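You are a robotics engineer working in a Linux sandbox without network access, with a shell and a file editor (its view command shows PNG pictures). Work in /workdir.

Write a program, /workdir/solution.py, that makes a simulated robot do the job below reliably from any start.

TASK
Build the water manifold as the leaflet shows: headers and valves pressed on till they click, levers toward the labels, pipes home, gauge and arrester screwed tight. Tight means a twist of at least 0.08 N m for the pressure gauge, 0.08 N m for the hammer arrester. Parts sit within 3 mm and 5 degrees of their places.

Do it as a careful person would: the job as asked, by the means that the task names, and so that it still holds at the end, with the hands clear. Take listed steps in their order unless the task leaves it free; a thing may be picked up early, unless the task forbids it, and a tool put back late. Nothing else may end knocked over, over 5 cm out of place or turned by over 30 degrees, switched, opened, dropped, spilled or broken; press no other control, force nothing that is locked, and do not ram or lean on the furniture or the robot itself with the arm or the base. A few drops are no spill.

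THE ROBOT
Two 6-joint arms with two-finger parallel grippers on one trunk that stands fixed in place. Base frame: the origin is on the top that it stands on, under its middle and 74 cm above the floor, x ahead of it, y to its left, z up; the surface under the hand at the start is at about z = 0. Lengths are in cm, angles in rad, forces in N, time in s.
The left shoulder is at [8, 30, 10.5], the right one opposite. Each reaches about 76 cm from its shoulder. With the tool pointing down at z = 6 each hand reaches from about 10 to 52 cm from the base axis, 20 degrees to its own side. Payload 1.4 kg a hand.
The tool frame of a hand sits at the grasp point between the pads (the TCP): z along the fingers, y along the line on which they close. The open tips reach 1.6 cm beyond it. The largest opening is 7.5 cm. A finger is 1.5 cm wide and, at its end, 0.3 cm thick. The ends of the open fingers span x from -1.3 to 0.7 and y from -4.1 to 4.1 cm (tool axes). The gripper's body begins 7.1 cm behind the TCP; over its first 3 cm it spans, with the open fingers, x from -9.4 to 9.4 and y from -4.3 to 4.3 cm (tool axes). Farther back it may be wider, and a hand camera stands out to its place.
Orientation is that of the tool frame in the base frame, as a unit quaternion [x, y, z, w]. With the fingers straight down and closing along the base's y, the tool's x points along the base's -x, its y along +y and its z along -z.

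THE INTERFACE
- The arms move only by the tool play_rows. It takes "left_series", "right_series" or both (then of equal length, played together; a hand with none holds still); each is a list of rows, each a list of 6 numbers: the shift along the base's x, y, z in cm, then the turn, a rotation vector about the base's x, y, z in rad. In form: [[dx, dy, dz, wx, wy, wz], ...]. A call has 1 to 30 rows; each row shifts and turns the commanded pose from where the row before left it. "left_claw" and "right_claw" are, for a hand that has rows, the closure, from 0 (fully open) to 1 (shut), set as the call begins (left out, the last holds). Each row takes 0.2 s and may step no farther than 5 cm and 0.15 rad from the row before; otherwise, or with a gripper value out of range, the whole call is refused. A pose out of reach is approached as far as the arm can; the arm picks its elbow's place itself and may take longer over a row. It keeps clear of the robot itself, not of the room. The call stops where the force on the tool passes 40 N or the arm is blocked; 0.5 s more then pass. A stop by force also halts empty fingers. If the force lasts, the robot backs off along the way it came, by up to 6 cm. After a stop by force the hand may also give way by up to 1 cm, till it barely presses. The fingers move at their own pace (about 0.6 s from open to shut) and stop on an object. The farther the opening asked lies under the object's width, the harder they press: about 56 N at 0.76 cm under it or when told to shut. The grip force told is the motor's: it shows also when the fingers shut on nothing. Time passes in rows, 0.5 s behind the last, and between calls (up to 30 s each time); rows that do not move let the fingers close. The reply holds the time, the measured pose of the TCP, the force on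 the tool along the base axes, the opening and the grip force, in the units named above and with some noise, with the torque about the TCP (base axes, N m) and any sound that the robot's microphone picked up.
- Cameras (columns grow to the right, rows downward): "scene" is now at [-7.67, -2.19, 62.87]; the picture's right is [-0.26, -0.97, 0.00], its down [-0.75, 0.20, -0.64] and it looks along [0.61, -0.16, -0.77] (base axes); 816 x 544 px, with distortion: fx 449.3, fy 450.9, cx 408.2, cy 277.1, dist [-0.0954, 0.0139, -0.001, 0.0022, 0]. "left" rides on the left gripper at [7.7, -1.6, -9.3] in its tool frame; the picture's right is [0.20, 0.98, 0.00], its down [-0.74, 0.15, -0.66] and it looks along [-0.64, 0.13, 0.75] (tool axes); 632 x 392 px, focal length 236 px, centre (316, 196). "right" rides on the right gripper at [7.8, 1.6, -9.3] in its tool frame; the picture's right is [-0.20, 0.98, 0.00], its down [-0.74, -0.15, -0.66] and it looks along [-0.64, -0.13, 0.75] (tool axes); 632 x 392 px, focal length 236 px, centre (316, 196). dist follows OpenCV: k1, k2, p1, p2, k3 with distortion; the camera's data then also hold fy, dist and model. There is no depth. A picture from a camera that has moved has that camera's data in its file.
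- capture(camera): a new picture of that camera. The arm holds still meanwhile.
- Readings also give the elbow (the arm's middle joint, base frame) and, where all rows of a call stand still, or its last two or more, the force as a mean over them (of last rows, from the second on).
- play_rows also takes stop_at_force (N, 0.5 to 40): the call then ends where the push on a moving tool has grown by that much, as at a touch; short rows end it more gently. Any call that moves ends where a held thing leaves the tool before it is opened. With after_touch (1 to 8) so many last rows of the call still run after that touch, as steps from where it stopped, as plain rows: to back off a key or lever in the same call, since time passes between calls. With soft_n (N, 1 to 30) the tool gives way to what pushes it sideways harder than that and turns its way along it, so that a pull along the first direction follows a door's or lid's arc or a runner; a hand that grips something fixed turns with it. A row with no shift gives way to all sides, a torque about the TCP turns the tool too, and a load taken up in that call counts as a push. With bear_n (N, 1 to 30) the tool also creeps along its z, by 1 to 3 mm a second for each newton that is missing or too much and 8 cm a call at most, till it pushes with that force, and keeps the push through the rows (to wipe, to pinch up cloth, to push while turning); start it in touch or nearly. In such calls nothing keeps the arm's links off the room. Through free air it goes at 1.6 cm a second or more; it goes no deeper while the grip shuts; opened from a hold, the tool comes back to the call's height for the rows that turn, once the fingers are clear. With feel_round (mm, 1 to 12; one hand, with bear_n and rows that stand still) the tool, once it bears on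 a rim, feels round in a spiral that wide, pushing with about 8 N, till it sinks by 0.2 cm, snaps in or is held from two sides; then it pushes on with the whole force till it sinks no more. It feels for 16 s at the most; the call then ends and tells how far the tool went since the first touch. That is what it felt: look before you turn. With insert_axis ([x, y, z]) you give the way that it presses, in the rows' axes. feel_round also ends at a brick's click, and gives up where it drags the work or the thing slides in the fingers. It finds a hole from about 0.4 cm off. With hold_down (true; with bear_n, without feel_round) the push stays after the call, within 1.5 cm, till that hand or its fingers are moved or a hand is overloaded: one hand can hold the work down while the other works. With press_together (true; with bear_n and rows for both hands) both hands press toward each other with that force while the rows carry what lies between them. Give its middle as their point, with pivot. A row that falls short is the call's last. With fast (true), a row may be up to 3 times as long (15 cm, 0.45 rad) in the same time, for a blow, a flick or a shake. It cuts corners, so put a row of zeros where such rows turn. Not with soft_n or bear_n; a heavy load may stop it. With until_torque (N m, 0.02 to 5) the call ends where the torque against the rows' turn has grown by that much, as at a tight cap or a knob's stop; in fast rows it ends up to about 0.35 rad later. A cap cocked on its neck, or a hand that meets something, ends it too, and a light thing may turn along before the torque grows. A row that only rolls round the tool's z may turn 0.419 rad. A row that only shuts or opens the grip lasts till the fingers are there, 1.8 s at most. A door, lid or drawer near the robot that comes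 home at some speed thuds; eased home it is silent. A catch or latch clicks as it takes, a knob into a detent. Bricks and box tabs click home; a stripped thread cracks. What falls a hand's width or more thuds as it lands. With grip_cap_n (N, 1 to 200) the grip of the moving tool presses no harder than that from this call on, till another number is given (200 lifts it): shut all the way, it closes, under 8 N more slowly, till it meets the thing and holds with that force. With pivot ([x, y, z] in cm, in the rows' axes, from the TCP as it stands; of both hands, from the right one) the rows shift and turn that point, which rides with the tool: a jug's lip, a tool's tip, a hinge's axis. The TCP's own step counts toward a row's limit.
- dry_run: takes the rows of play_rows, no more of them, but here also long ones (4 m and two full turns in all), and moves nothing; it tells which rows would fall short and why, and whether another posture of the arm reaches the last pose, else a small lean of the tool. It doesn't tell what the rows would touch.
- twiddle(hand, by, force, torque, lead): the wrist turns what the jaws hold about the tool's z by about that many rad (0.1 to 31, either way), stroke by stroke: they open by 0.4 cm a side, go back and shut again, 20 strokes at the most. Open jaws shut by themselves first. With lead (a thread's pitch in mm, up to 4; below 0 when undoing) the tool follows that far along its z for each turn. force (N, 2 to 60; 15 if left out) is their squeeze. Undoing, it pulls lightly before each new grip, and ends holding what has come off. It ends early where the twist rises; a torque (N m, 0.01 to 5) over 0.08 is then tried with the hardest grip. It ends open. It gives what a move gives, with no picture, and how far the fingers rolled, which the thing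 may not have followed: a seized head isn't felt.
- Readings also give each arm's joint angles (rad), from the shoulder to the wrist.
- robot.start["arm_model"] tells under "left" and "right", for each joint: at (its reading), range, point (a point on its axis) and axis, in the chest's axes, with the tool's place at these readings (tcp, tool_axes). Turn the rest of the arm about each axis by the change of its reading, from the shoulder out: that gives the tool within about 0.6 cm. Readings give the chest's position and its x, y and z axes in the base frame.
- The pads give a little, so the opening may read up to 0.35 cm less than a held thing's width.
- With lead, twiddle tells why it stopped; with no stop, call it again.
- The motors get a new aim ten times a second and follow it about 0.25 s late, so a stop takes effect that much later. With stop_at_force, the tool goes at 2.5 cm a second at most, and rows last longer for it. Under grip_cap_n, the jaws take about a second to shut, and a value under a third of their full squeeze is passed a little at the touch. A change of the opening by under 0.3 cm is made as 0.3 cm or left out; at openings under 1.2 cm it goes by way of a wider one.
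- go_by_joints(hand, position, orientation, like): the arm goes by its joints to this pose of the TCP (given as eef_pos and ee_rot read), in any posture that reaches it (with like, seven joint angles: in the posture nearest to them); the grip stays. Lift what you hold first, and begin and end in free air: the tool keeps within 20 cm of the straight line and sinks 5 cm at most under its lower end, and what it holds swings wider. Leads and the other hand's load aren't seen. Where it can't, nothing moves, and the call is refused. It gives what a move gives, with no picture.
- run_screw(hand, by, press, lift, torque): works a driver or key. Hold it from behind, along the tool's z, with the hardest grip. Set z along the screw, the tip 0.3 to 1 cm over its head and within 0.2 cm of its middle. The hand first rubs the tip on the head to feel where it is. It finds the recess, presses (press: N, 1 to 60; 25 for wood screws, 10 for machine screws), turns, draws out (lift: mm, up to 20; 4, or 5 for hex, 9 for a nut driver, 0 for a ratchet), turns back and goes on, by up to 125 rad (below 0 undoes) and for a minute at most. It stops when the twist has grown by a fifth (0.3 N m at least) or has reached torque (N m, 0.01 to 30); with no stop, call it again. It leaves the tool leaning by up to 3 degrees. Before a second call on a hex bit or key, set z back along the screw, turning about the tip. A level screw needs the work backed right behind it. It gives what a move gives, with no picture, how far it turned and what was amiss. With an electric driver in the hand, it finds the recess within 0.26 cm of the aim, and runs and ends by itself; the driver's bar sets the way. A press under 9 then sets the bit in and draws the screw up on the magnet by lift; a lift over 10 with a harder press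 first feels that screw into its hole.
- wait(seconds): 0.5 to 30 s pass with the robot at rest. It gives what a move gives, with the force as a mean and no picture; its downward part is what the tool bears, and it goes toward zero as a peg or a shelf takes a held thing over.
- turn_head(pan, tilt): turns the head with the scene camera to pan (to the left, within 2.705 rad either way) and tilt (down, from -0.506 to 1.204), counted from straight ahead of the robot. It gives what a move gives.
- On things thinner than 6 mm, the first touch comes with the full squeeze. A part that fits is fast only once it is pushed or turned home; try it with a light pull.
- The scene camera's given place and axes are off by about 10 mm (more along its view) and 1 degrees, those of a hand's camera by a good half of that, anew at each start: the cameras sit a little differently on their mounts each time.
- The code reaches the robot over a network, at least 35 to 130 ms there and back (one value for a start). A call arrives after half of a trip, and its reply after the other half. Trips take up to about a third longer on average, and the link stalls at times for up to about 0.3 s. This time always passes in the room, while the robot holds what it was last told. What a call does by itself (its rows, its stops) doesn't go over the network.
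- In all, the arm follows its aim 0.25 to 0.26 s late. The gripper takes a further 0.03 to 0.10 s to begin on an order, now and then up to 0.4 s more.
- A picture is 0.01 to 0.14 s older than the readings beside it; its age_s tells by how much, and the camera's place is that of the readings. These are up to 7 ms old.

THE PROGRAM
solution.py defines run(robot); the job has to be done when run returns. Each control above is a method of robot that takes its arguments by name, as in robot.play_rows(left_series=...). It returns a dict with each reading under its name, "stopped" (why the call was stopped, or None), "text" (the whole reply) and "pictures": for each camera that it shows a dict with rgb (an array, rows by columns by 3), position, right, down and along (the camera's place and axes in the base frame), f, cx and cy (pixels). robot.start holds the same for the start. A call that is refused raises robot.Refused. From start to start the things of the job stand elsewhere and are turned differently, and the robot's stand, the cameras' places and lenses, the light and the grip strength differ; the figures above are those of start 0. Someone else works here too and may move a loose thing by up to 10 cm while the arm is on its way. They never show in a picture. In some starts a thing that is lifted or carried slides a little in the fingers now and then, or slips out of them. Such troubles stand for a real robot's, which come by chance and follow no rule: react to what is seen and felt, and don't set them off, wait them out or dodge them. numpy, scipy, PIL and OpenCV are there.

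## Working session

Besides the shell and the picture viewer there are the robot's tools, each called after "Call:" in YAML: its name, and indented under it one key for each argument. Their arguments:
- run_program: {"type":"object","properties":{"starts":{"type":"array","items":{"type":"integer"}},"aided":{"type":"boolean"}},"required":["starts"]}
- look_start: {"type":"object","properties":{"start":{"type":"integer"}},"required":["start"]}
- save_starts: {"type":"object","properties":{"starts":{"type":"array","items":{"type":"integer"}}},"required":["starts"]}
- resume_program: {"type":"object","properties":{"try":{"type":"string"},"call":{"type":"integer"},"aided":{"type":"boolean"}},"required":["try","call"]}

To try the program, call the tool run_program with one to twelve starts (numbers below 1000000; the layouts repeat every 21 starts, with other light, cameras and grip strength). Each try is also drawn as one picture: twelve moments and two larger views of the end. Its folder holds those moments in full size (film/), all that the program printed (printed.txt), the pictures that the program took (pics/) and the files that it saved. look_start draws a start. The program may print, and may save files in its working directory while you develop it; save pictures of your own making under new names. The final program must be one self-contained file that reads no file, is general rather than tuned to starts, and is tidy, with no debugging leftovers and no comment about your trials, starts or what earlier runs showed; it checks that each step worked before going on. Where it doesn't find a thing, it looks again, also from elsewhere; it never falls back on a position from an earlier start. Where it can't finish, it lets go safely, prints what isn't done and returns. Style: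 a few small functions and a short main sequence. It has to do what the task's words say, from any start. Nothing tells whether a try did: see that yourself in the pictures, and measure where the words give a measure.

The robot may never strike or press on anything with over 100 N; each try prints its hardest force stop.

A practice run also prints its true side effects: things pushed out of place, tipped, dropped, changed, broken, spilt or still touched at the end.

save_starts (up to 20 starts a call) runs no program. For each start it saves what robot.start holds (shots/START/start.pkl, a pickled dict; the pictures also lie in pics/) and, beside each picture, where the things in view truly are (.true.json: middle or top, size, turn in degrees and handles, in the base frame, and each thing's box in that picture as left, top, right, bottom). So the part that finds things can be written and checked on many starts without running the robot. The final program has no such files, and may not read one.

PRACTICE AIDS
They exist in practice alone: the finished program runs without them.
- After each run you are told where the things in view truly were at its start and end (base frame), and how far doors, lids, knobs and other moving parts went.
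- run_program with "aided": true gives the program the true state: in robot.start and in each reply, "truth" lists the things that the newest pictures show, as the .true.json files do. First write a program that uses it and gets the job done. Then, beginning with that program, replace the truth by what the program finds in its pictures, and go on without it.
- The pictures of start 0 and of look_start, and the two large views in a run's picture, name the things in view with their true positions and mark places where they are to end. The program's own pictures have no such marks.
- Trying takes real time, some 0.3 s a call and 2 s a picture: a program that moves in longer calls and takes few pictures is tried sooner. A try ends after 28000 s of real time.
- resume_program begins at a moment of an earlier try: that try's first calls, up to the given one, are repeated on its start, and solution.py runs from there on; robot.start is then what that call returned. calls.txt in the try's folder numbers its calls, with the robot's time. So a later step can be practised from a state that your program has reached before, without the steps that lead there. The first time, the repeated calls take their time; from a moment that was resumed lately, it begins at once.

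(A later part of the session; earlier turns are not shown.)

Call:
run_program:
  starts: [3,11,7,13,9,20]
  aided: true

```text
start 3: the program ran to its end; ended at 179 s after 132 calls; force stops 0; side effects: none; picture: runs/006_start3/film.png
truly, at the start (base frame, cm): blue plastic pipe middle [40.8, -35.0, 5.4], turned -90.0 degrees; blue plastic pipe middle [40.8, -41.0, 5.4], turned -90.0 degrees; blue plastic pipe middle [40.8, -47.0, 5.4], turned -90.0 degrees; white plastic pipe middle [47.8, -35.0, 5.4], turned -90.0 degrees; red plastic pipe middle [47.8, -41.0, 5.4], turned -90.0 degrees; red plastic pipe middle [47.8, -47.0, 5.4], turned -90.0 degrees; cold water header middle [36.1, 13.5, 3.7], turned 0.0 degrees; pressure gauge middle [26.8, 30.9, 3.2], turned 108.0 degrees; blue lever valve middle [29.4, -47.4, 2.0], turned 3.0 degrees; blue lever valve middle [23.8, -43.9, 2.0], turned 126.0 degrees; blue lever valve middle [24.8, -58.5, 1.1], turned -117.0 degrees; blue lever valve middle [50.0, -23.7, 2.0], turned -164.0 degrees; hot water header middle [36.1, 20.5, 3.7], turned 0.0 degrees; hammer arrester middle [51.1, 23.0, 2.1], turned -129.0 degrees; red lever valve middle [46.9, -56.2, 1.6], turned -156.0 degrees; red lever valve middle [35.6, -41.3, 2.0], turned 174.0 degrees
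truly, at the end (base frame, cm): blue plastic pipe middle [40.8, -35.0, 5.4], turned -90.0 degrees; blue plastic pipe middle [40.8, -41.0, 5.4], turned -90.0 degrees; blue plastic pipe middle [40.8, -47.0, 5.4], turned -90.0 degrees; white plastic pipe middle [47.8, -35.0, 5.4], turned -90.0 degrees; red plastic pipe middle [47.8, -41.0, 5.4], turned -90.0 degrees; red plastic pipe middle [47.8, -47.0, 5.4], turned -90.0 degrees; cold water header middle [36.1, 13.5, 3.7], turned 0.0 degrees; pressure gauge middle [26.8, 30.9, 3.2], turned 108.0 degrees; blue lever valve middle [29.4, -47.4, 2.0], turned 3.0 degrees; blue lever valve middle [23.8, -43.9, 2.0], turned 126.0 degrees; blue lever valve middle [24.8, -58.5, 1.1], turned -117.0 degrees; blue lever valve middle [50.0, -23.7, 2.0], turned -164.0 degrees; hot water header middle [36.1, 20.5, 3.7], turned 0.0 degrees; hammer arrester middle [51.1, 23.0, 2.1], turned -129.0 degrees; red lever valve middle [46.9, -56.2, 1.6], turned -156.0 degrees; red lever valve middle [35.6, -41.3, 2.0], turned 174.0 degrees
.76  0.75 16.22] err [0.65 0.11 0.45] [-0.1 -3.2 -0.5] F [-2.9, 3.2, -3.4] t 137.5 []
0.5429844856262207
left cmd [27.79  0.3  11.98] err [-0.23  0.42 -0.67] [ 2.8  0.9 -2.1] F [2.2, -3.3, 0.7] t 139.7 []
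0.49083518981933594
left cmd [32.09  2.94 15.63] err [ 0.78 -0.23  0.29] [-0.3 -2.4  2.1] F [-4.0, 1.2, -1.5] t 141.2 []
0.8324418067932129
left cmd [24.07  1.35 14.71] err [ 1.01 -0.18 -0.89] [ 0.7 -1.1 -1.3] F [3.9, -2.9, 1.6] t 142.4 []
0.45763492584228516
left cmd [ 29.63 -10.01  13.38] err [ 0.25 -0.33  0.9 ] [-2.5 -0.2  0.8] F [-4.6, 4.0, -4.2] t 144.0 []
0.4884152412414551
left cmd [39.09  5.07 13.95] err [-0.67 -0.09 -0.95] [1.1 3.6 1.2] F [2.8, -3.2, 1.6] t 147.0 []
0.490004301071167
left cmd [27.23  5.21 18.26] err [ 0.44  0.2  -0.32] [ 0.8 -1.9 -1.3] F [-1.6, 1.3, -1.8] t 149.5 []
0.7782819271087646
left cmd [25.95 -1.39 13.93] err [-0.34  0.44  1.06] [-1.1  1.1  1.1] F [-0.9, 0.3, 2.5] t 152.4 []
0.4719886779785156
left cmd [37.1   2.89 11.44] err [-0.75  0.58  0.37] [ 0.5  1.2 -1.3] F [-3.3, 4.6, -1.8] t 154.1 []
0.4485452175140381
left cmd [31.28 -1.06 16.24] err [ 0.03 -0.45 -1.73] [ 1.2  2.3 -1.6] F [1.0, -0.3, -1.4] t 155.3 []
0.4419710636138916
left cmd [24.93  0.51 16.1 ] err [ 0.57 -0.77 -0.5 ] [ 0.6  0.7 -1.9] F [2.5, -4.4, 2.0] t 156.7 []
0.4311826229095459
left cmd [34.52  4.11 11.77] err [ 0.04  0.65 -0.77] [ 2.9  1.  -1.3] F [4.7, -2.1, 1.3] t 159.7 []
0.7329902648925781
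left cmd [24.94  1.77 14.28] err [-0.04 -0.17 -1.17] [0.7 2.2 1. ] F [-0.1, -0.9, -2.8] t 161.9 []
0.484691858291626
left cmd [27.71  4.54 12.19] err [-0.48  0.41 -0.6 ] [1.3 3.2 1.4] F [2.5, -4.5, 1.1] t 164.1 []
0.5010204315185547
left cmd [25.17 -2.35 12.  ] err [0.49 0.19 0.4 ] [-1.7 -1.5  2.1] F [-0.9, 4.9, -2.1] t 165.5 []
0.41320085525512695
left cmd [27.35  3.68 12.43] err [ 0.18  0.63 -0.5 ] [ 2.7  0.4 -1.5] F [3.2, -2.4, 1.1] t 168.9 []
0.7167925834655762
left cmd [24.76  3.29 11.88] err [-0.25  0.32 -0.44] [1.1 2.6 1.7] F [1.5, -3.3, 1.2] t 171.9 []
0.4563751220703125
left cmd [38.84  2.52 12.38] err [0.93 0.18 0.53] [-0.1 -3.3  1.8] F [-4.7, 3.0, -2.6] t 173.6 []
0.5179815292358398
left cmd [36.66  0.13 14.29] err [-0.12 -0.28  0.49] [-2.5  0.5 -1.7] F [-3.7, 5.9, -2.9] t 175.2 []
0.415097713470459
left cmd [24.72 -0.5  13.61] err [ 0.73  0.86 -0.65] [ 3.  -0.3 -1.4] F [4.5, -4.3, 2.4] t 177.2 []
0.4834439754486084
left cmd [35.02 -4.52 12.38] err [-0.44  1.07  0.32] [ 1.6 -0.5 -1.8] F [-4.9, 4.6, -2.6] t 179.2 []
0.7375314235687256
173.73918271064758

start 11: the program ran to its end; ended at 193 s after 132 calls; force stops 0; side effects: none; picture: runs/006_start11/film.png
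truly, at the start (base frame, cm): blue plastic pipe middle [40.8, -35.0, 5.4], turned -90.0 degrees; blue plastic pipe middle [40.8, -41.0, 5.4], turned -90.0 degrees; blue plastic pipe middle [40.8, -47.0, 5.4], turned -90.0 degrees; white plastic pipe middle [47.8, -35.0, 5.4], turned -90.0 degrees; red plastic pipe middle [47.8, -41.0, 5.4], turned -90.0 degrees; red plastic pipe middle [47.8, -47.0, 5.4], turned -90.0 degrees; cold water header middle [36.1, 13.5, 3.7], turned 0.0 degrees; pressure gauge middle [21.5, 32.0, 3.2], turned 156.0 degrees; blue lever valve middle [28.0, -42.6, 2.0], turned -62.0 degrees; blue lever valve middle [17.5, -19.2, 1.7], turned 133.0 degrees; blue lever valve middle [27.8, -47.5, 2.0], turned 121.0 degrees; blue lever valve middle [50.5, -22.5, 2.0], turned 73.0 degrees; hot water header middle [36.1, 20.5, 3.7], turned 0.0 degrees; hammer arrester middle [50.8, 28.3, 2.1], turned -103.0 degrees; red lever valve middle [53.8, -43.8, 1.7], turned -7.0 degrees; red lever valve middle [41.7, -56.9, 1.5], turned -134.0 degrees
truly, at the end (base frame, cm): blue plastic pipe middle [40.8, -35.0, 5.4], turned -90.0 degrees; blue plastic pipe middle [40.8, -41.0, 5.4], turned -90.0 degrees; blue plastic pipe middle [40.8, -47.0, 5.4], turned -90.0 degrees; white plastic pipe middle [47.8, -35.0, 5.4], turned -90.0 degrees; red plastic pipe middle [47.8, -41.0, 5.4], turned -90.0 degrees; red plastic pipe middle [47.8, -47.0, 5.4], turned -90.0 degrees; cold water header middle [36.1, 13.5, 3.7], turned 0.0 degrees; pressure gauge middle [21.5, 32.0, 3.2], turned 156.0 degrees; blue lever valve middle [28.0, -42.6, 2.0], turned -62.0 degrees; blue lever valve middle [17.5, -19.2, 1.7], turned 133.0 degrees; blue lever valve middle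 [27.8, -47.5, 2.0], turned 121.0 degrees; blue lever valve middle [50.5, -22.5, 2.0], turned 73.0 degrees; hot water header middle [36.1, 20.5, 3.7], turned 0.0 degrees; hammer arrester middle [50.8, 28.3, 2.1], turned -103.0 degrees; red lever valve middle [53.8, -43.8, 1.7], turned -7.0 degrees; red lever valve middle [41.7, -56.9, 1.5], turned -134.0 degrees
[28.76  0.75 16.22] err [0.43 0.28 0.42] [ 0.  -2.9 -0.8] F [-3.8, 3.4, -2.8] t 146.7 []
0.5228304862976074
left cmd [27.79  0.3  11.98] err [-0.08  0.33 -0.58] [ 2.7  0.5 -2.5] F [1.8, -2.2, 0.9] t 149.1 []
0.5316236019134521
left cmd [32.09  2.94 15.63] err [ 0.61 -0.47  0.04] [ 0.1 -2.2  2.3] F [-4.7, 2.9, -2.8] t 150.8 []
0.9218299388885498
left cmd [24.07  1.35 14.71] err [ 1.02 -0.3  -0.94] [ 0.5 -1.7 -1.5] F [4.5, -4.1, 1.1] t 152.2 []
0.5277721881866455
left cmd [ 29.63 -10.01  13.38] err [0.22 0.06 0.69] [-1.7  0.4  1.3] F [-5.5, 5.9, -4.1] t 154.2 []
0.5761396884918213
left cmd [39.09  5.07 13.95] err [-0.65 -0.24 -0.8 ] [0.3 2.9 0.7] F [3.5, -3.9, 1.6] t 157.6 []
0.7146928310394287
left cmd [27.23  5.21 18.26] err [ 0.66  0.17 -0.43] [ 0.7 -2.5 -1.9] F [-0.9, -0.3, -1.1] t 160.2 []
0.9342799186706543
left cmd [25.95 -1.39 13.93] err [-0.43  0.36  0.94] [-1.6  1.6  1.7] F [0.1, 0.3, 2.2] t 163.2 []
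0.6077353954315186
left cmd [37.1   2.89 11.44] err [-0.89  0.52  0.15] [ 0.4  1.6 -1.8] F [-3.3, 4.5, -2.5] t 165.0 []
0.5600600242614746
left cmd [31.28 -1.06 16.24] err [-0.12 -0.5  -1.63] [ 1.   2.3 -1.7] F [0.0, -0.5, -2.2] t 166.5 []
0.5349395275115967
left cmd [24.93  0.51 16.1 ] err [ 0.39 -0.72 -0.56] [ 0.2  0.7 -2.3] F [2.9, -4.8, 2.8] t 168.1 []
0.5605068206787109
left cmd [34.52  4.11 11.77] err [ 0.02  0.34 -0.99] [ 2.5  0.7 -1.3] F [4.5, -2.8, 0.9] t 171.4 []
0.8149971961975098
left cmd [24.94  1.77 14.28] err [-0.22 -0.03 -1.15] [0.2 2.7 1.4] F [-0.5, -0.4, -2.4] t 173.7 []
0.5266008377075195
left cmd [27.71  4.54 12.19] err [-0.53  0.41 -0.62] [1.  3.2 1.7] F [2.3, -3.4, 0.3] t 176.1 []
0.5442402362823486
left cmd [25.17 -2.35 12.  ] err [0.36 0.58 0.38] [-1.2 -1.2  1.8] F [-1.4, 6.3, -2.2] t 177.9 []
0.5329782962799072
left cmd [27.35  3.68 12.43] err [ 0.11  0.55 -0.41] [ 2.4 -0.1 -1.9] F [3.4, -3.7, 2.5] t 181.6 []
0.8520219326019287
left cmd [24.76  3.29 11.88] err [-0.1   0.22 -0.33] [0.6 2.7 1.6] F [2.2, -3.7, 1.6] t 184.8 []
0.5986526012420654
left cmd [38.84  2.52 12.38] err [0.73 0.36 0.31] [ 0.2 -2.6  2. ] F [-5.2, 2.6, -1.9] t 186.6 []
0.5939874649047852
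left cmd [36.66  0.13 14.29] err [-0.18 -0.2   0.22] [-2.1  1.  -2. ] F [-4.2, 4.5, -4.2] t 188.4 []
0.5418686866760254
left cmd [24.72 -0.5  13.61] err [ 0.85  0.93 -0.58] [ 2.8 -0.4 -1.5] F [3.6, -4.4, 1.6] t 190.7 []
0.5462098121643066
left cmd [35.02 -4.52 12.38] err [-0.63  1.31  0.13] [ 1.9 -0.3 -1.9] F [-6.0, 4.1, -4.1] t 192.9 []
0.8790245056152344
186.99969148635864

start 7: the program ran to its end; ended at 180 s after 132 calls; force stops 0; side effects: none; picture: runs/006_start7/film.png
truly, at the start (base frame, cm): blue plastic pipe middle [40.8, -35.0, 5.4], turned -90.0 degrees; blue plastic pipe middle [40.8, -41.0, 5.4], turned -90.0 degrees; blue plastic pipe middle [40.8, -47.0, 5.4], turned -90.0 degrees; white plastic pipe middle [47.8, -35.0, 5.4], turned -90.0 degrees; red plastic pipe middle [47.8, -41.0, 5.4], turned -90.0 degrees; red plastic pipe middle [47.8, -47.0, 5.4], turned -90.0 degrees; cold water header middle [36.1, 13.5, 3.7], turned 0.0 degrees; pressure gauge middle [22.6, 29.4, 3.2], turned 130.0 degrees; blue lever valve middle [21.6, -25.4, 2.0], turned -160.0 degrees; blue lever valve middle [22.3, -36.6, 2.0], turned -149.0 degrees; blue lever valve middle [17.8, -49.7, 1.3], turned 176.0 degrees; blue lever valve middle [50.4, -20.3, 2.0], turned 106.0 degrees; hot water header middle [33.7, 19.9, 2.5], turned 174.0 degrees; hammer arrester middle [46.6, 26.9, 2.1], turned 167.0 degrees; red lever valve middle [38.7, -52.2, 2.0], turned 41.0 degrees; red lever valve middle [51.4, -55.7, 1.3], turned -109.0 degrees
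truly, at the end (base frame, cm): blue plastic pipe middle [40.8, -35.0, 5.4], turned -90.0 degrees; blue plastic pipe middle [40.8, -41.0, 5.4], turned -90.0 degrees; blue plastic pipe middle [40.8, -47.0, 5.4], turned -90.0 degrees; white plastic pipe middle [47.8, -35.0, 5.4], turned -90.0 degrees; red plastic pipe middle [47.8, -41.0, 5.4], turned -90.0 degrees; red plastic pipe middle [47.8, -47.0, 5.4], turned -90.0 degrees; cold water header middle [36.1, 13.5, 3.7], turned 0.0 degrees; pressure gauge middle [22.6, 29.4, 3.2], turned 130.0 degrees; blue lever valve middle [21.6, -25.4, 2.0], turned -160.0 degrees; blue lever valve middle [22.3, -36.6, 2.0], turned -149.0 degrees; blue lever valve middle [17.8, -49.7, 1.3], turned 176.0 degrees; blue lever valve middle [50.4, -20.3, 2.0], turned 106.0 degrees; hot water header middle [33.7, 19.9, 2.5], turned 174.0 degrees; hammer arrester middle [46.6, 26.9, 2.1], turned 167.0 degrees; red lever valve middle [38.7, -52.2, 2.0], turned 41.0 degrees; red lever valve middle [51.4, -55.7, 1.3], turned -109.0 degrees
75 16.22] err [0.67 0.19 0.4 ] [ 0.  -3.1 -0.3] F [-4.1, 5.0, -3.8] t 137.9 []
0.9608302116394043
left cmd [27.79  0.3  11.98] err [-0.26  0.38 -0.63] [ 2.8  0.6 -2.2] F [2.8, -3.2, 0.8] t 140.1 []
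0.47586894035339355
left cmd [32.09  2.94 15.63] err [ 0.8  -0.21  0.21] [-0.3 -2.7  2.5] F [-5.0, 2.9, -2.8] t 141.5 []
0.47704267501831055
left cmd [24.07  1.35 14.71] err [ 1.07 -0.21 -0.77] [ 0.6 -1.1 -1.3] F [4.7, -3.1, 0.8] t 142.7 []
0.5268800258636475
left cmd [ 29.63 -10.01  13.38] err [ 0.31 -0.37  0.83] [-2.5  0.1  1.1] F [-4.6, 5.2, -3.7] t 144.3 []
0.48679494857788086
left cmd [39.09  5.07 13.95] err [-0.67 -0.02 -0.92] [0.6 3.7 1.1] F [3.4, -3.6, 2.6] t 147.4 []
0.7774879932403564
left cmd [27.23  5.21 18.26] err [ 0.55  0.4  -0.12] [ 0.8 -2.2 -1.6] F [-3.6, 1.5, -3.4] t 149.8 []
0.6282966136932373
left cmd [25.95 -1.39 13.93] err [-0.23  0.27  0.99] [-1.5  1.2  0.9] F [1.0, -0.8, 1.6] t 152.8 []
0.5546715259552002
left cmd [37.1   2.89 11.44] err [-0.8   0.64  0.25] [ 0.4  1.4 -1.3] F [-2.9, 4.3, -2.0] t 154.4 []
0.45965027809143066
left cmd [31.28 -1.06 16.24] err [-0.14 -0.29 -2.19] [ 1.4  2.8 -1.7] F [0.2, -1.2, -2.1] t 155.7 []
0.7818987369537354
left cmd [24.93  0.51 16.1 ] err [ 0.69 -0.79 -0.61] [ 0.2  0.8 -2. ] F [1.8, -4.8, 2.2] t 157.1 []
0.5644040107727051
left cmd [34.52  4.11 11.77] err [ 0.08  0.56 -0.86] [ 2.9  0.8 -1.2] F [5.1, -2.8, 1.1] t 160.1 []
0.48769140243530273
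left cmd [24.94  1.77 14.28] err [-0.15 -0.24 -1.09] [0.1 2.7 1.1] F [1.3, -1.1, -1.6] t 162.1 []
0.48254847526550293
left cmd [27.71  4.54 12.19] err [-0.65  0.41 -0.57] [1.1 3.4 1.6] F [3.1, -3.3, 1.7] t 164.3 []
0.7848618030548096
left cmd [25.17 -2.35 12.  ] err [0.6  0.14 0.63] [-1.8 -1.7  2.1] F [-0.8, 5.0, -2.9] t 165.8 []
0.41745710372924805
left cmd [27.35  3.68 12.43] err [ 0.29  0.55 -0.5 ] [ 2.7  0.1 -1.7] F [3.3, -3.4, 0.6] t 169.2 []
0.4729197025299072
left cmd [24.76  3.29 11.88] err [-0.42  0.23 -0.41] [1.  2.8 1.3] F [2.9, -3.7, 1.3] t 172.2 []
0.5189886093139648
left cmd [38.84  2.52 12.38] err [0.74 0.29 0.3 ] [ 0.1 -3.1  1.8] F [-3.9, 3.0, -1.8] t 173.8 []
0.7650630474090576
left cmd [36.66  0.13 14.29] err [-0.21 -0.25  0.36] [-2.5  1.  -1.8] F [-3.8, 5.7, -3.7] t 175.4 []
0.6069612503051758
left cmd [24.72 -0.5  13.61] err [ 0.73  0.84 -0.47] [ 2.8 -0.4 -1.5] F [3.5, -3.2, 1.6] t 177.6 []
0.47826552391052246
left cmd [35.02 -4.52 12.38] err [-0.62  1.24  0.28] [ 1.9 -0.5 -1.9] F [-5.5, 4.2, -3.1] t 179.7 []
0.44641613960266113
178.9015817642212

start 13: the program ran to its end; ended at 186 s after 132 calls; force stops 0; side effects: none; picture: runs/006_start13/film.png
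truly, at the start (base frame, cm): blue plastic pipe middle [40.8, -35.0, 5.4], turned -90.0 degrees; blue plastic pipe middle [40.8, -41.0, 5.4], turned -90.0 degrees; blue plastic pipe middle [40.8, -47.0, 5.4], turned -90.0 degrees; white plastic pipe middle [47.8, -35.0, 5.4], turned -90.0 degrees; red plastic pipe middle [47.8, -41.0, 5.4], turned -90.0 degrees; red plastic pipe middle [47.8, -47.0, 5.4], turned -90.0 degrees; cold water header middle [39.5, 33.3, 3.7], turned 7.0 degrees; pressure gauge middle [19.7, 1.8, 3.2], turned -135.0 degrees; blue lever valve middle [22.9, -28.7, 2.0], turned -38.0 degrees; blue lever valve middle [18.9, -56.4, 1.1], turned -120.0 degrees; blue lever valve middle [14.4, -32.9, 1.1], turned -160.0 degrees; blue lever valve middle [34.2, -34.0, 2.0], turned -176.0 degrees; hot water header middle [32.0, 22.9, 2.5], turned -18.0 degrees; hammer arrester middle [49.6, 22.7, 2.2], turned 154.0 degrees; red lever valve middle [37.8, -55.2, 1.7], turned -29.0 degrees; red lever valve middle [34.8, -50.4, 2.0], turned -61.0 degrees
truly, at the end (base frame, cm): blue plastic pipe middle [40.8, -35.0, 5.4], turned -90.0 degrees; blue plastic pipe middle [40.8, -41.0, 5.4], turned -90.0 degrees; blue plastic pipe middle [40.8, -47.0, 5.4], turned -90.0 degrees; white plastic pipe middle [47.8, -35.0, 5.4], turned -90.0 degrees; red plastic pipe middle [47.8, -41.0, 5.4], turned -90.0 degrees; red plastic pipe middle [47.8, -47.0, 5.4], turned -90.0 degrees; cold water header middle [39.5, 33.3, 3.7], turned 7.0 degrees; pressure gauge middle [19.7, 1.8, 3.2], turned -135.0 degrees; blue lever valve middle [22.9, -28.7, 2.0], turned -38.0 degrees; blue lever valve middle [18.9, -56.4, 1.1], turned -120.0 degrees; blue lever valve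 middle [14.4, -32.9, 1.1], turned -160.0 degrees; blue lever valve middle [34.2, -34.0, 2.0], turned -176.0 degrees; hot water header middle [32.0, 22.9, 2.5], turned -18.0 degrees; hammer arrester middle [49.6, 22.7, 2.2], turned 154.0 degrees; red lever valve middle [37.8, -55.2, 1.7], turned -29.0 degrees; red lever valve middle [34.8, -50.4, 2.0], turned -61.0 degrees
d [28.76  0.75 16.22] err [0.56 0.3  0.35] [ 0.1 -3.1 -0.6] F [-4.1, 3.8, -3.7] t 142.3 []
0.5869650840759277
left cmd [27.79  0.3  11.98] err [-0.07  0.35 -0.75] [ 2.9  0.4 -2. ] F [3.0, -3.8, 0.6] t 144.7 []
0.5143957138061523
left cmd [32.09  2.94 15.63] err [ 0.6  -0.14  0.14] [-0.3 -2.4  2.3] F [-3.8, 2.8, -2.0] t 146.2 []
0.8186228275299072
left cmd [24.07  1.35 14.71] err [ 1.12 -0.12 -0.99] [ 0.7 -1.2 -1.4] F [3.9, -2.1, 1.3] t 147.5 []
0.55289626121521
left cmd [ 29.63 -10.01  13.38] err [ 0.23 -0.41  0.87] [-2.5  0.2  0.7] F [-5.0, 5.2, -3.5] t 149.2 []
0.6017847061157227
left cmd [39.09  5.07 13.95] err [-0.8  -0.14 -0.93] [0.6 3.7 0.8] F [3.0, -3.6, 2.5] t 152.4 []
0.5981776714324951
left cmd [27.23  5.21 18.26] err [ 0.46  0.25 -0.12] [ 0.8 -2.6 -1.5] F [-2.1, 0.1, -1.7] t 154.9 []
0.9079780578613281
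left cmd [25.95 -1.39 13.93] err [-0.44  0.36  1.03] [-1.4  1.7  1.4] F [0.8, 0.0, 1.7] t 157.8 []
0.6018860340118408
left cmd [37.1   2.89 11.44] err [-0.76  0.59  0.36] [ 0.2  1.7 -1.1] F [-4.3, 5.1, -2.4] t 159.7 []
0.5281662940979004
left cmd [31.28 -1.06 16.24] err [-0.15 -0.32 -1.74] [ 1.   2.6 -1.6] F [0.4, -0.1, -2.3] t 161.0 []
0.5445778369903564
left cmd [24.93  0.51 16.1 ] err [ 0.41 -0.67 -0.53] [ 0.3  0.9 -2.1] F [3.7, -4.4, 2.3] t 162.5 []
0.5309793949127197
left cmd [34.52  4.11 11.77] err [-0.07  0.67 -0.78] [ 2.9  0.8 -1.1] F [4.2, -2.0, 1.5] t 165.6 []
0.7098369598388672
left cmd [24.94  1.77 14.28] err [-0.12 -0.24 -1.21] [0.1 2.7 1.1] F [0.5, -0.5, -2.0] t 167.7 []
0.5314028263092041
left cmd [27.71  4.54 12.19] err [-0.55  0.25 -0.52] [0.8 3.4 1.5] F [2.5, -4.3, 2.3] t 170.1 []
0.5187790393829346
left cmd [25.17 -2.35 12.  ] err [0.5  0.35 0.34] [-1.5 -1.6  2.1] F [-0.7, 5.3, -3.0] t 171.6 []
0.5587584972381592
left cmd [27.35  3.68 12.43] err [ 0.17  0.56 -0.51] [ 2.7  0.2 -1.7] F [3.9, -4.1, 1.1] t 175.1 []
0.855149507522583
left cmd [24.76  3.29 11.88] err [-0.25  0.18 -0.44] [1.1 2.4 0.9] F [2.8, -5.2, 1.0] t 178.3 []
0.6267359256744385
left cmd [38.84  2.52 12.38] err [0.38 0.42 0.3 ] [ 0.6 -2.3  1.2] F [-5.5, 3.0, -2.3] t 180.2 []
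0.5355052947998047
left cmd [36.66  0.13 14.29] err [-0.26 -0.31  0.26] [-2.2  1.1 -1.7] F [-3.6, 6.0, -3.2] t 181.9 []
0.7357642650604248
left cmd [24.72 -0.5  13.61] err [ 0.74  0.99 -0.59] [ 2.8 -0.4 -1.1] F [3.1, -4.9, 1.8] t 184.0 []
0.5750081539154053
left cmd [35.02 -4.52 12.38] err [-0.56  1.13  0.15] [ 1.7 -0.4 -1.7] F [-4.7, 4.3, -3.3] t 186.2 []
0.8990957736968994
183.43102192878723

start 9: the program ran to its end; ended at 194 s after 132 calls; force stops 0; side effects: none; picture: runs/006_start9/film.png
truly, at the start (base frame, cm): blue plastic pipe middle [40.8, -35.0, 5.4], turned -90.0 degrees; blue plastic pipe middle [40.8, -41.0, 5.4], turned -90.0 degrees; blue plastic pipe middle [40.8, -47.0, 5.4], turned -90.0 degrees; white plastic pipe middle [47.8, -35.0, 5.4], turned -90.0 degrees; red plastic pipe middle [47.8, -41.0, 5.4], turned -90.0 degrees; red plastic pipe middle [47.8, -47.0, 5.4], turned -90.0 degrees; cold water header middle [36.1, 13.5, 3.7], turned 0.0 degrees; pressure gauge middle [21.9, 30.0, 3.2], turned -15.0 degrees; blue lever valve middle [17.5, -14.9, 1.7], turned -127.0 degrees; blue lever valve middle [23.3, -20.0, 2.1], turned 131.0 degrees; blue lever valve middle [17.8, -24.9, 1.3], turned 174.0 degrees; blue lever valve middle [35.9, -34.2, 2.0], turned -53.0 degrees; hot water header middle [38.6, 27.3, 2.5], turned -87.0 degrees; hammer arrester middle [45.9, 28.1, 2.2], turned -39.0 degrees; red lever valve middle [53.3, -51.3, 1.9], turned 40.0 degrees; red lever valve middle [37.9, -52.8, 2.0], turned 89.0 degrees
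truly, at the end (base frame, cm): blue plastic pipe middle [40.8, -35.0, 5.4], turned -90.0 degrees; blue plastic pipe middle [40.8, -41.0, 5.4], turned -90.0 degrees; blue plastic pipe middle [40.8, -47.0, 5.4], turned -90.0 degrees; white plastic pipe middle [47.8, -35.0, 5.4], turned -90.0 degrees; red plastic pipe middle [47.8, -41.0, 5.4], turned -90.0 degrees; red plastic pipe middle [47.8, -47.0, 5.4], turned -90.0 degrees; cold water header middle [36.1, 13.5, 3.7], turned 0.0 degrees; pressure gauge middle [21.9, 30.0, 3.2], turned -15.0 degrees; blue lever valve middle [17.5, -14.9, 1.7], turned -127.0 degrees; blue lever valve middle [23.3, -20.0, 2.1], turned 131.0 degrees; blue lever valve middle [17.8, -24.9, 1.3], turned 174.0 degrees; blue lever valve middle [35.9, -34.2, 2.0], turned -53.0 degrees; hot water header middle [38.6, 27.3, 2.5], turned -87.0 degrees; hammer arrester middle [45.9, 28.1, 2.2], turned -39.0 degrees; red lever valve middle [53.3, -51.3, 1.9], turned 40.0 degrees; red lever valve middle [37.9, -52.8, 2.0], turned 89.0 degrees
3
left cmd [28.76  0.75 16.22] err [0.29 0.14 0.34] [-0.4 -2.4 -0.7] F [-4.4, 4.3, -2.8] t 147.9 []
0.6466083526611328
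left cmd [27.79  0.3  11.98] err [-0.41  0.51 -0.67] [ 2.7  0.7 -2.3] F [2.4, -4.0, 0.9] t 150.3 []
0.850592851638794
left cmd [32.09  2.94 15.63] err [0.15 0.05 0.16] [-0.  -1.6  0.5] F [-4.3, 1.9, -3.4] t 152.2 []
0.53531813621521
left cmd [24.07  1.35 14.71] err [ 1.1  -0.09 -0.79] [ 0.3 -1.3 -1.2] F [4.9, -2.3, 0.4] t 153.6 []
0.6342909336090088
left cmd [ 29.63 -10.01  13.38] err [ 0.29 -0.19  0.81] [-2.4 -0.2  0.9] F [-4.4, 5.3, -3.7] t 155.4 []
0.571707010269165
left cmd [39.09  5.07 13.95] err [-0.83  0.03 -0.99] [1.  3.3 0.9] F [3.0, -2.9, 1.8] t 158.7 []
0.9728114604949951
left cmd [27.23  5.21 18.26] err [ 0.44  0.15 -0.4 ] [ 0.5 -2.1 -1.7] F [-2.1, 0.4, -2.0] t 161.3 []
0.6517605781555176
left cmd [25.95 -1.39 13.93] err [-0.42  0.53  0.99] [-1.1  1.6  1.3] F [0.0, -0.1, 2.0] t 164.3 []
0.5991928577423096
left cmd [37.1   2.89 11.44] err [-0.71  0.43  0.35] [ 0.2  1.  -1.4] F [-2.9, 4.8, -3.0] t 166.1 []
0.5253159999847412
left cmd [31.28 -1.06 16.24] err [ 0.12 -0.4  -1.38] [ 0.8  1.9 -1.4] F [1.3, 0.0, -2.1] t 167.5 []
0.831324577331543
left cmd [24.93  0.51 16.1 ] err [ 0.56 -0.63 -0.51] [ 0.3  0.7 -2. ] F [2.4, -4.4, 1.0] t 169.2 []
0.5412406921386719
left cmd [34.52  4.11 11.77] err [-0.07  0.5  -0.61] [ 2.6  0.7 -1.5] F [4.2, -2.3, 0.7] t 172.4 []
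0.5625152587890625
left cmd [24.94  1.77 14.28] err [-0.04 -0.13 -1.12] [0.1 2.3 1.4] F [0.0, 0.1, -1.5] t 174.6 []
0.5510725975036621
left cmd [27.71  4.54 12.19] err [-0.51  0.59 -0.55] [1.  3.  1.4] F [2.5, -3.9, 1.1] t 177.1 []
0.7606685161590576
left cmd [25.17 -2.35 12.  ] err [0.32 0.29 0.33] [-1.3 -1.2  1.6] F [-1.5, 5.1, -2.1] t 178.8 []
0.5246226787567139
left cmd [27.35  3.68 12.43] err [ 0.12  0.53 -0.44] [ 2.5  0.3 -1.8] F [2.7, -4.3, 0.9] t 182.4 []
0.5544984340667725
left cmd [24.76  3.29 11.88] err [-0.21  0.34 -0.37] [1.  2.5 1.6] F [2.7, -2.5, 1.4] t 185.7 []
0.6152801513671875
left cmd [38.84  2.52 12.38] err [0.19 0.37 0.4 ] [ 0.1 -1.7  0.7] F [-5.7, 3.7, -3.0] t 187.7 []
0.8755974769592285
left cmd [36.66  0.13 14.29] err [0.03 0.1  0.49] [-1.7 -0.2 -0.9] F [-2.9, 5.2, -3.0] t 189.8 []
0.5655372142791748
left cmd [24.72 -0.5  13.61] err [ 0.89  0.74 -0.53] [ 2.5 -0.5 -1.3] F [4.7, -4.4, 1.7] t 192.0 []
0.5077643394470215
left cmd [35.02 -4.52 12.38] err [-0.65  1.1   0.25] [ 1.8 -0.2 -1.9] F [-4.3, 4.0, -2.6] t 194.2 []
0.5724883079528809
183.15918159484863

start 20: the program ran to its end; ended at 191 s after 132 calls; force stops 0; side effects: none; picture: runs/006_start20/film.png
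truly, at the start (base frame, cm): blue plastic pipe middle [40.8, -35.0, 5.4], turned -90.0 degrees; blue plastic pipe middle [40.8, -41.0, 5.4], turned -90.0 degrees; blue plastic pipe middle [40.8, -47.0, 5.4], turned -90.0 degrees; white plastic pipe middle [47.8, -35.0, 5.4], turned -90.0 degrees; red plastic pipe middle [47.8, -41.0, 5.4], turned -90.0 degrees; red plastic pipe middle [47.8, -47.0, 5.4], turned -90.0 degrees; cold water header middle [36.1, 13.5, 3.7], turned 0.0 degrees; pressure gauge middle [11.0, 2.7, 2.3], turned -34.0 degrees; blue lever valve middle [20.4, -21.0, 2.0], turned -171.0 degrees; blue lever valve middle [25.5, -45.2, 2.0], turned -137.0 degrees; blue lever valve middle [28.0, -54.4, 1.9], turned -150.0 degrees; blue lever valve middle [31.3, -34.0, 4.3], turned -90.0 degrees; hot water header middle [47.6, 33.6, 2.1], turned -125.0 degrees; hammer arrester middle [52.6, 26.1, 2.1], turned -129.0 degrees; red lever valve middle [37.9, -54.8, 1.8], turned -123.0 degrees; red lever valve middle [34.7, -47.9, 2.0], turned 165.0 degrees
truly, at the end (base frame, cm): blue plastic pipe middle [40.8, -35.0, 5.4], turned -90.0 degrees; blue plastic pipe middle [40.8, -41.0, 5.4], turned -90.0 degrees; blue plastic pipe middle [40.8, -47.0, 5.4], turned -90.0 degrees; white plastic pipe middle [47.8, -35.0, 5.4], turned -90.0 degrees; red plastic pipe middle [47.8, -41.0, 5.4], turned -90.0 degrees; red plastic pipe middle [47.8, -47.0, 5.4], turned -90.0 degrees; cold water header middle [36.1, 13.5, 3.7], turned 0.0 degrees; pressure gauge middle [11.0, 2.7, 2.3], turned -34.0 degrees; blue lever valve middle [20.4, -21.0, 2.0], turned -171.0 degrees; blue lever valve middle [25.5, -45.2, 2.0], turned -137.0 degrees; blue lever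 valve middle [28.0, -54.4, 1.9], turned -150.0 degrees; blue lever valve middle [31.3, -34.0, 4.3], turned -90.0 degrees; hot water header middle [47.6, 33.6, 2.1], turned -125.0 degrees; hammer arrester middle [52.6, 26.1, 2.1], turned -129.0 degrees; red lever valve middle [37.9, -54.8, 1.8], turned -123.0 degrees; red lever valve middle [34.7, -47.9, 2.0], turned 165.0 degrees
t cmd [28.76  0.75 16.22] err [0.57 0.33 0.33] [ 0.  -3.2 -0.6] F [-3.0, 3.8, -3.2] t 145.7 []
0.6454732418060303
left cmd [27.79  0.3  11.98] err [ 0.    0.45 -0.61] [ 2.8  0.2 -1.9] F [3.4, -4.3, 1.7] t 148.1 []
0.5197529792785645
left cmd [32.09  2.94 15.63] err [ 0.68 -0.08  0.21] [-0.2 -2.3  2.7] F [-4.9, 2.1, -2.5] t 149.7 []
0.821216344833374
left cmd [24.07  1.35 14.71] err [ 1.03  0.   -0.89] [ 0.5 -1.4 -1.2] F [4.4, -4.0, 1.7] t 151.1 []
0.528099536895752
left cmd [ 29.63 -10.01  13.38] err [ 0.03 -0.08  0.77] [-1.7  0.4  0.6] F [-3.8, 4.5, -1.6] t 153.2 []
0.5064616203308105
left cmd [39.09  5.07 13.95] err [-0.64 -0.16 -0.96] [0.4 3.6 1.1] F [3.9, -3.8, 1.9] t 156.3 []
0.5568485260009766
left cmd [27.23  5.21 18.26] err [ 0.51  0.3  -0.37] [ 1.  -2.3 -1.6] F [-3.5, 1.0, -2.1] t 158.9 []
0.8814871311187744
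left cmd [25.95 -1.39 13.93] err [-0.51  0.31  1.  ] [-1.5  1.8  1.4] F [-0.4, 0.6, 2.7] t 161.9 []
0.52130126953125
left cmd [37.1   2.89 11.44] err [-0.53  0.43  0.27] [ 0.   1.3 -1.6] F [-2.9, 3.9, -1.6] t 163.7 []
0.5634305477142334
left cmd [31.28 -1.06 16.24] err [-0.09 -0.48 -1.87] [ 1.1  2.6 -1.7] F [0.0, -0.9, -3.3] t 165.1 []
0.5000677108764648
left cmd [24.93  0.51 16.1 ] err [ 0.49 -0.63 -0.64] [ 0.3  0.9 -2.2] F [1.7, -4.9, 2.9] t 166.7 []
0.5202996730804443
left cmd [34.52  4.11 11.77] err [ 0.07  0.58 -1.06] [ 2.3  0.8 -0.8] F [4.3, -2.8, 0.8] t 170.0 []
0.8382935523986816
left cmd [24.94  1.77 14.28] err [-0.25 -0.25 -1.13] [0.3 2.8 1.1] F [0.4, 0.1, -2.5] t 172.2 []
0.6394031047821045
left cmd [27.71  4.54 12.19] err [-0.54  0.28 -0.55] [0.7 3.2 1.5] F [2.5, -3.2, 1.1] t 174.6 []
0.5499682426452637
left cmd [25.17 -2.35 12.  ] err [0.43 0.33 0.42] [-1.6 -1.4  2.2] F [-1.0, 4.7, -3.3] t 176.2 []
0.5600626468658447
left cmd [27.35  3.68 12.43] err [ 0.29  0.63 -0.47] [ 2.7 -0.  -1.8] F [4.1, -3.4, 1.9] t 179.8 []
0.8089098930358887
left cmd [24.76  3.29 11.88] err [-0.34  0.21 -0.41] [0.5 2.7 1.5] F [3.0, -3.0, 1.3] t 183.0 []
0.5255980491638184
left cmd [38.84  2.52 12.38] err [0.81 0.35 0.33] [ 0.4 -3.1  2. ] F [-4.4, 2.7, -3.5] t 184.8 []
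0.582423210144043
left cmd [36.66  0.13 14.29] err [-0.19 -0.36  0.27] [-2.4  1.1 -1.9] F [-3.5, 4.8, -3.2] t 186.6 []
0.5081470012664795
left cmd [24.72 -0.5  13.61] err [ 0.75  0.78 -0.63] [ 2.9 -0.3 -1.6] F [4.1, -4.4, 1.2] t 188.8 []
0.6526727676391602
left cmd [35.02 -4.52 12.38] err [-0.47  1.18  0.28] [ 1.7 -0.5 -1.6] F [-5.2, 4.4, -2.4] t 191.0 []
0.905348539352417
189.4086675643921
```

```bash
cd /workdir; ls -la --time-style=full-iso runs/006*/{solution.py,printed.txt} | cut -c30-; grep dither runs/006_start3/printed.txt;  grep dither runs/006_start9/printed.txt; du -sh runs; df -h /workdir | tail -1
```

```text
 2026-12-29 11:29:09.498918984 +0000 runs/006_start11/printed.txt
 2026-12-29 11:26:01.785939061 +0000 runs/006_start11/solution.py
 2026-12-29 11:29:08.159391962 +0000 runs/006_start13/printed.txt
 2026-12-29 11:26:04.008440378 +0000 runs/006_start13/solution.py
 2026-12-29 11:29:32.442919822 +0000 runs/006_start20/printed.txt
 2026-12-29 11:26:22.209185984 +0000 runs/006_start20/solution.py
 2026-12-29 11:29:14.850919179 +0000 runs/006_start3/printed.txt
 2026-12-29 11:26:20.259435680 +0000 runs/006_start3/solution.py
 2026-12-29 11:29:00.242918645 +0000 runs/006_start7/printed.txt
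 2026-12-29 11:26:00.572725223 +0000 runs/006_start7/solution.py
 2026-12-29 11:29:08.174918935 +0000 runs/006_start9/printed.txt
 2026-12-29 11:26:04.333351609 +0000 runs/006_start9/solution.py
dither 1 2.5 [0.0028 0.0077 0.0011 0.0017 0.0059 0.0023] [-0.02 -0.01 -0.28] [1.3, 1.1, 0.8] 10.8
dither 1 2.5 [-0.0002  0.0057  0.0023 -0.0026  0.0016 -0.0023] [ 0.06 -0.01 -0.23] [-0.2, 0.3, -0.9] 15.5
dither 1 2.5 [ 0.0019  0.0084 -0.0006  0.0022  0.0037  0.0019] [ 0.    0.01 -0.25] [0.3, 0.2, -0.4] 20.2
dither 1 2.5 [ 0.0032  0.0089 -0.0015 -0.0023  0.0024 -0.0017] [ 0.08  0.12 -0.21] [1.4, 0.8, 0.4] 24.9
dither 1 1.8 [ 0.0047  0.0147 -0.0069  0.0097  0.0097  0.008 ] [-0.02  0.02 -0.29] [0.8, 0.9, 0.3] 29.6
dither 1 1.8 [-0.0016  0.0077 -0.0004 -0.0052 -0.0028 -0.0053] [ 0.16  0.07 -0.19] [-1.4, -1.4, -1.1] 34.3
dither 1 1.8 [ 0.0044  0.0149 -0.0079  0.0086  0.0101  0.0075] [ 0.03  0.03 -0.26] [1.6, 2.3, 1.2] 39.0
dither 1 1.8 [-0.0017  0.0079 -0.002  -0.0062 -0.0041 -0.0052] [ 0.2   0.12 -0.14] [-1.3, -0.8, -1.3] 43.8
dither 2 1.7 [ 0.0006  0.0076 -0.0006 -0.0018  0.0027  0.0021] [ 0.09  0.04 -0.2 ] [0.1, -0.3, -0.7] 48.5
dither 2 1.7 [-0.0022  0.0102 -0.0045  0.0016  0.0015  0.0022] [ 0.14 -0.01 -0.18] [-0.2, -0.4, -0.8] 53.2
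dither 2 1.7 [-0.0024  0.009  -0.0026  0.0008  0.0014  0.002 ] [ 0.12 -0.03 -0.2 ] [-1.0, 0.0, -0.2] 57.9
dither 2 1.7 [-0.0014  0.0085 -0.0027  0.0007 -0.001  -0.001 ] [ 0.09  0.02 -0.18] [0.8, -0.1, 0.3] 62.6
dither 1 2.5 [-0.0006  0.0082  0.0028  0.0027  0.0019  0.0017] [-0.04 -0.08 -0.35] [-0.3, -0.2, -1.0] 11.1
dither 1 2.5 [-0.0002  0.0035  0.0049 -0.0033  0.001  -0.0048] [ 0.02 -0.04 -0.24] [0.2, 0.6, 1.2] 16.0
dither 1 2.5 [-0.0021  0.0036  0.004   0.0041  0.0019  0.0003] [-0.08 -0.17 -0.26] [0.0, -0.4, -0.3] 20.9
dither 1 2.5 [-0.0023  0.0049  0.0049 -0.0067  0.0011 -0.0049] [ 0.13 -0.05 -0.26] [-0.3, 1.3, -0.6] 25.8
dither 1 1.8 [ 0.0023  0.0108 -0.0018  0.0079  0.0068  0.0062] [-0.07 -0.06 -0.32] [1.8, 2.4, 1.6] 30.8
dither 1 1.8 [-0.0034  0.0009  0.0091 -0.0102 -0.0052 -0.0085] [ 0.08 -0.02 -0.25] [-0.7, -0.1, -1.4] 35.7
dither 1 1.8 [ 0.0006  0.011  -0.0015  0.0085  0.0028  0.0008] [-0.08 -0.08 -0.34] [1.1, 0.6, 0.3] 40.9
dither 1 1.8 [-0.0036  0.004   0.0008 -0.0046 -0.0031 -0.0073] [ 0.15 -0.02 -0.12] [-0.2, -0.6, -1.4] 45.8
dither 2 1.7 [-0.0039  0.0051  0.003  -0.0016 -0.002  -0.0033] [ 0.06 -0.09 -0.24] [0.3, 0.7, -0.3] 50.7
dither 2 1.7 [-0.0016  0.0069  0.0004 -0.0003  0.0012  0.0002] [ 0.07 -0.04 -0.22] [0.9, 0.6, 0.1] 55.6
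dither 2 1.7 [-0.002   0.0066 -0.003   0.0035  0.0007 -0.0019] [ 0.06 -0.06 -0.13] [0.5, 0.6, 0.3] 60.5
dither 2 1.7 [-0.0025  0.0042  0.0028 -0.0024 -0.0005 -0.0003] [ 0.06 -0.05 -0.2 ] [0.9, 0.5, -0.1] 65.5
422M	runs
/dev/vda        252G  2.0G   80G   3% /
```

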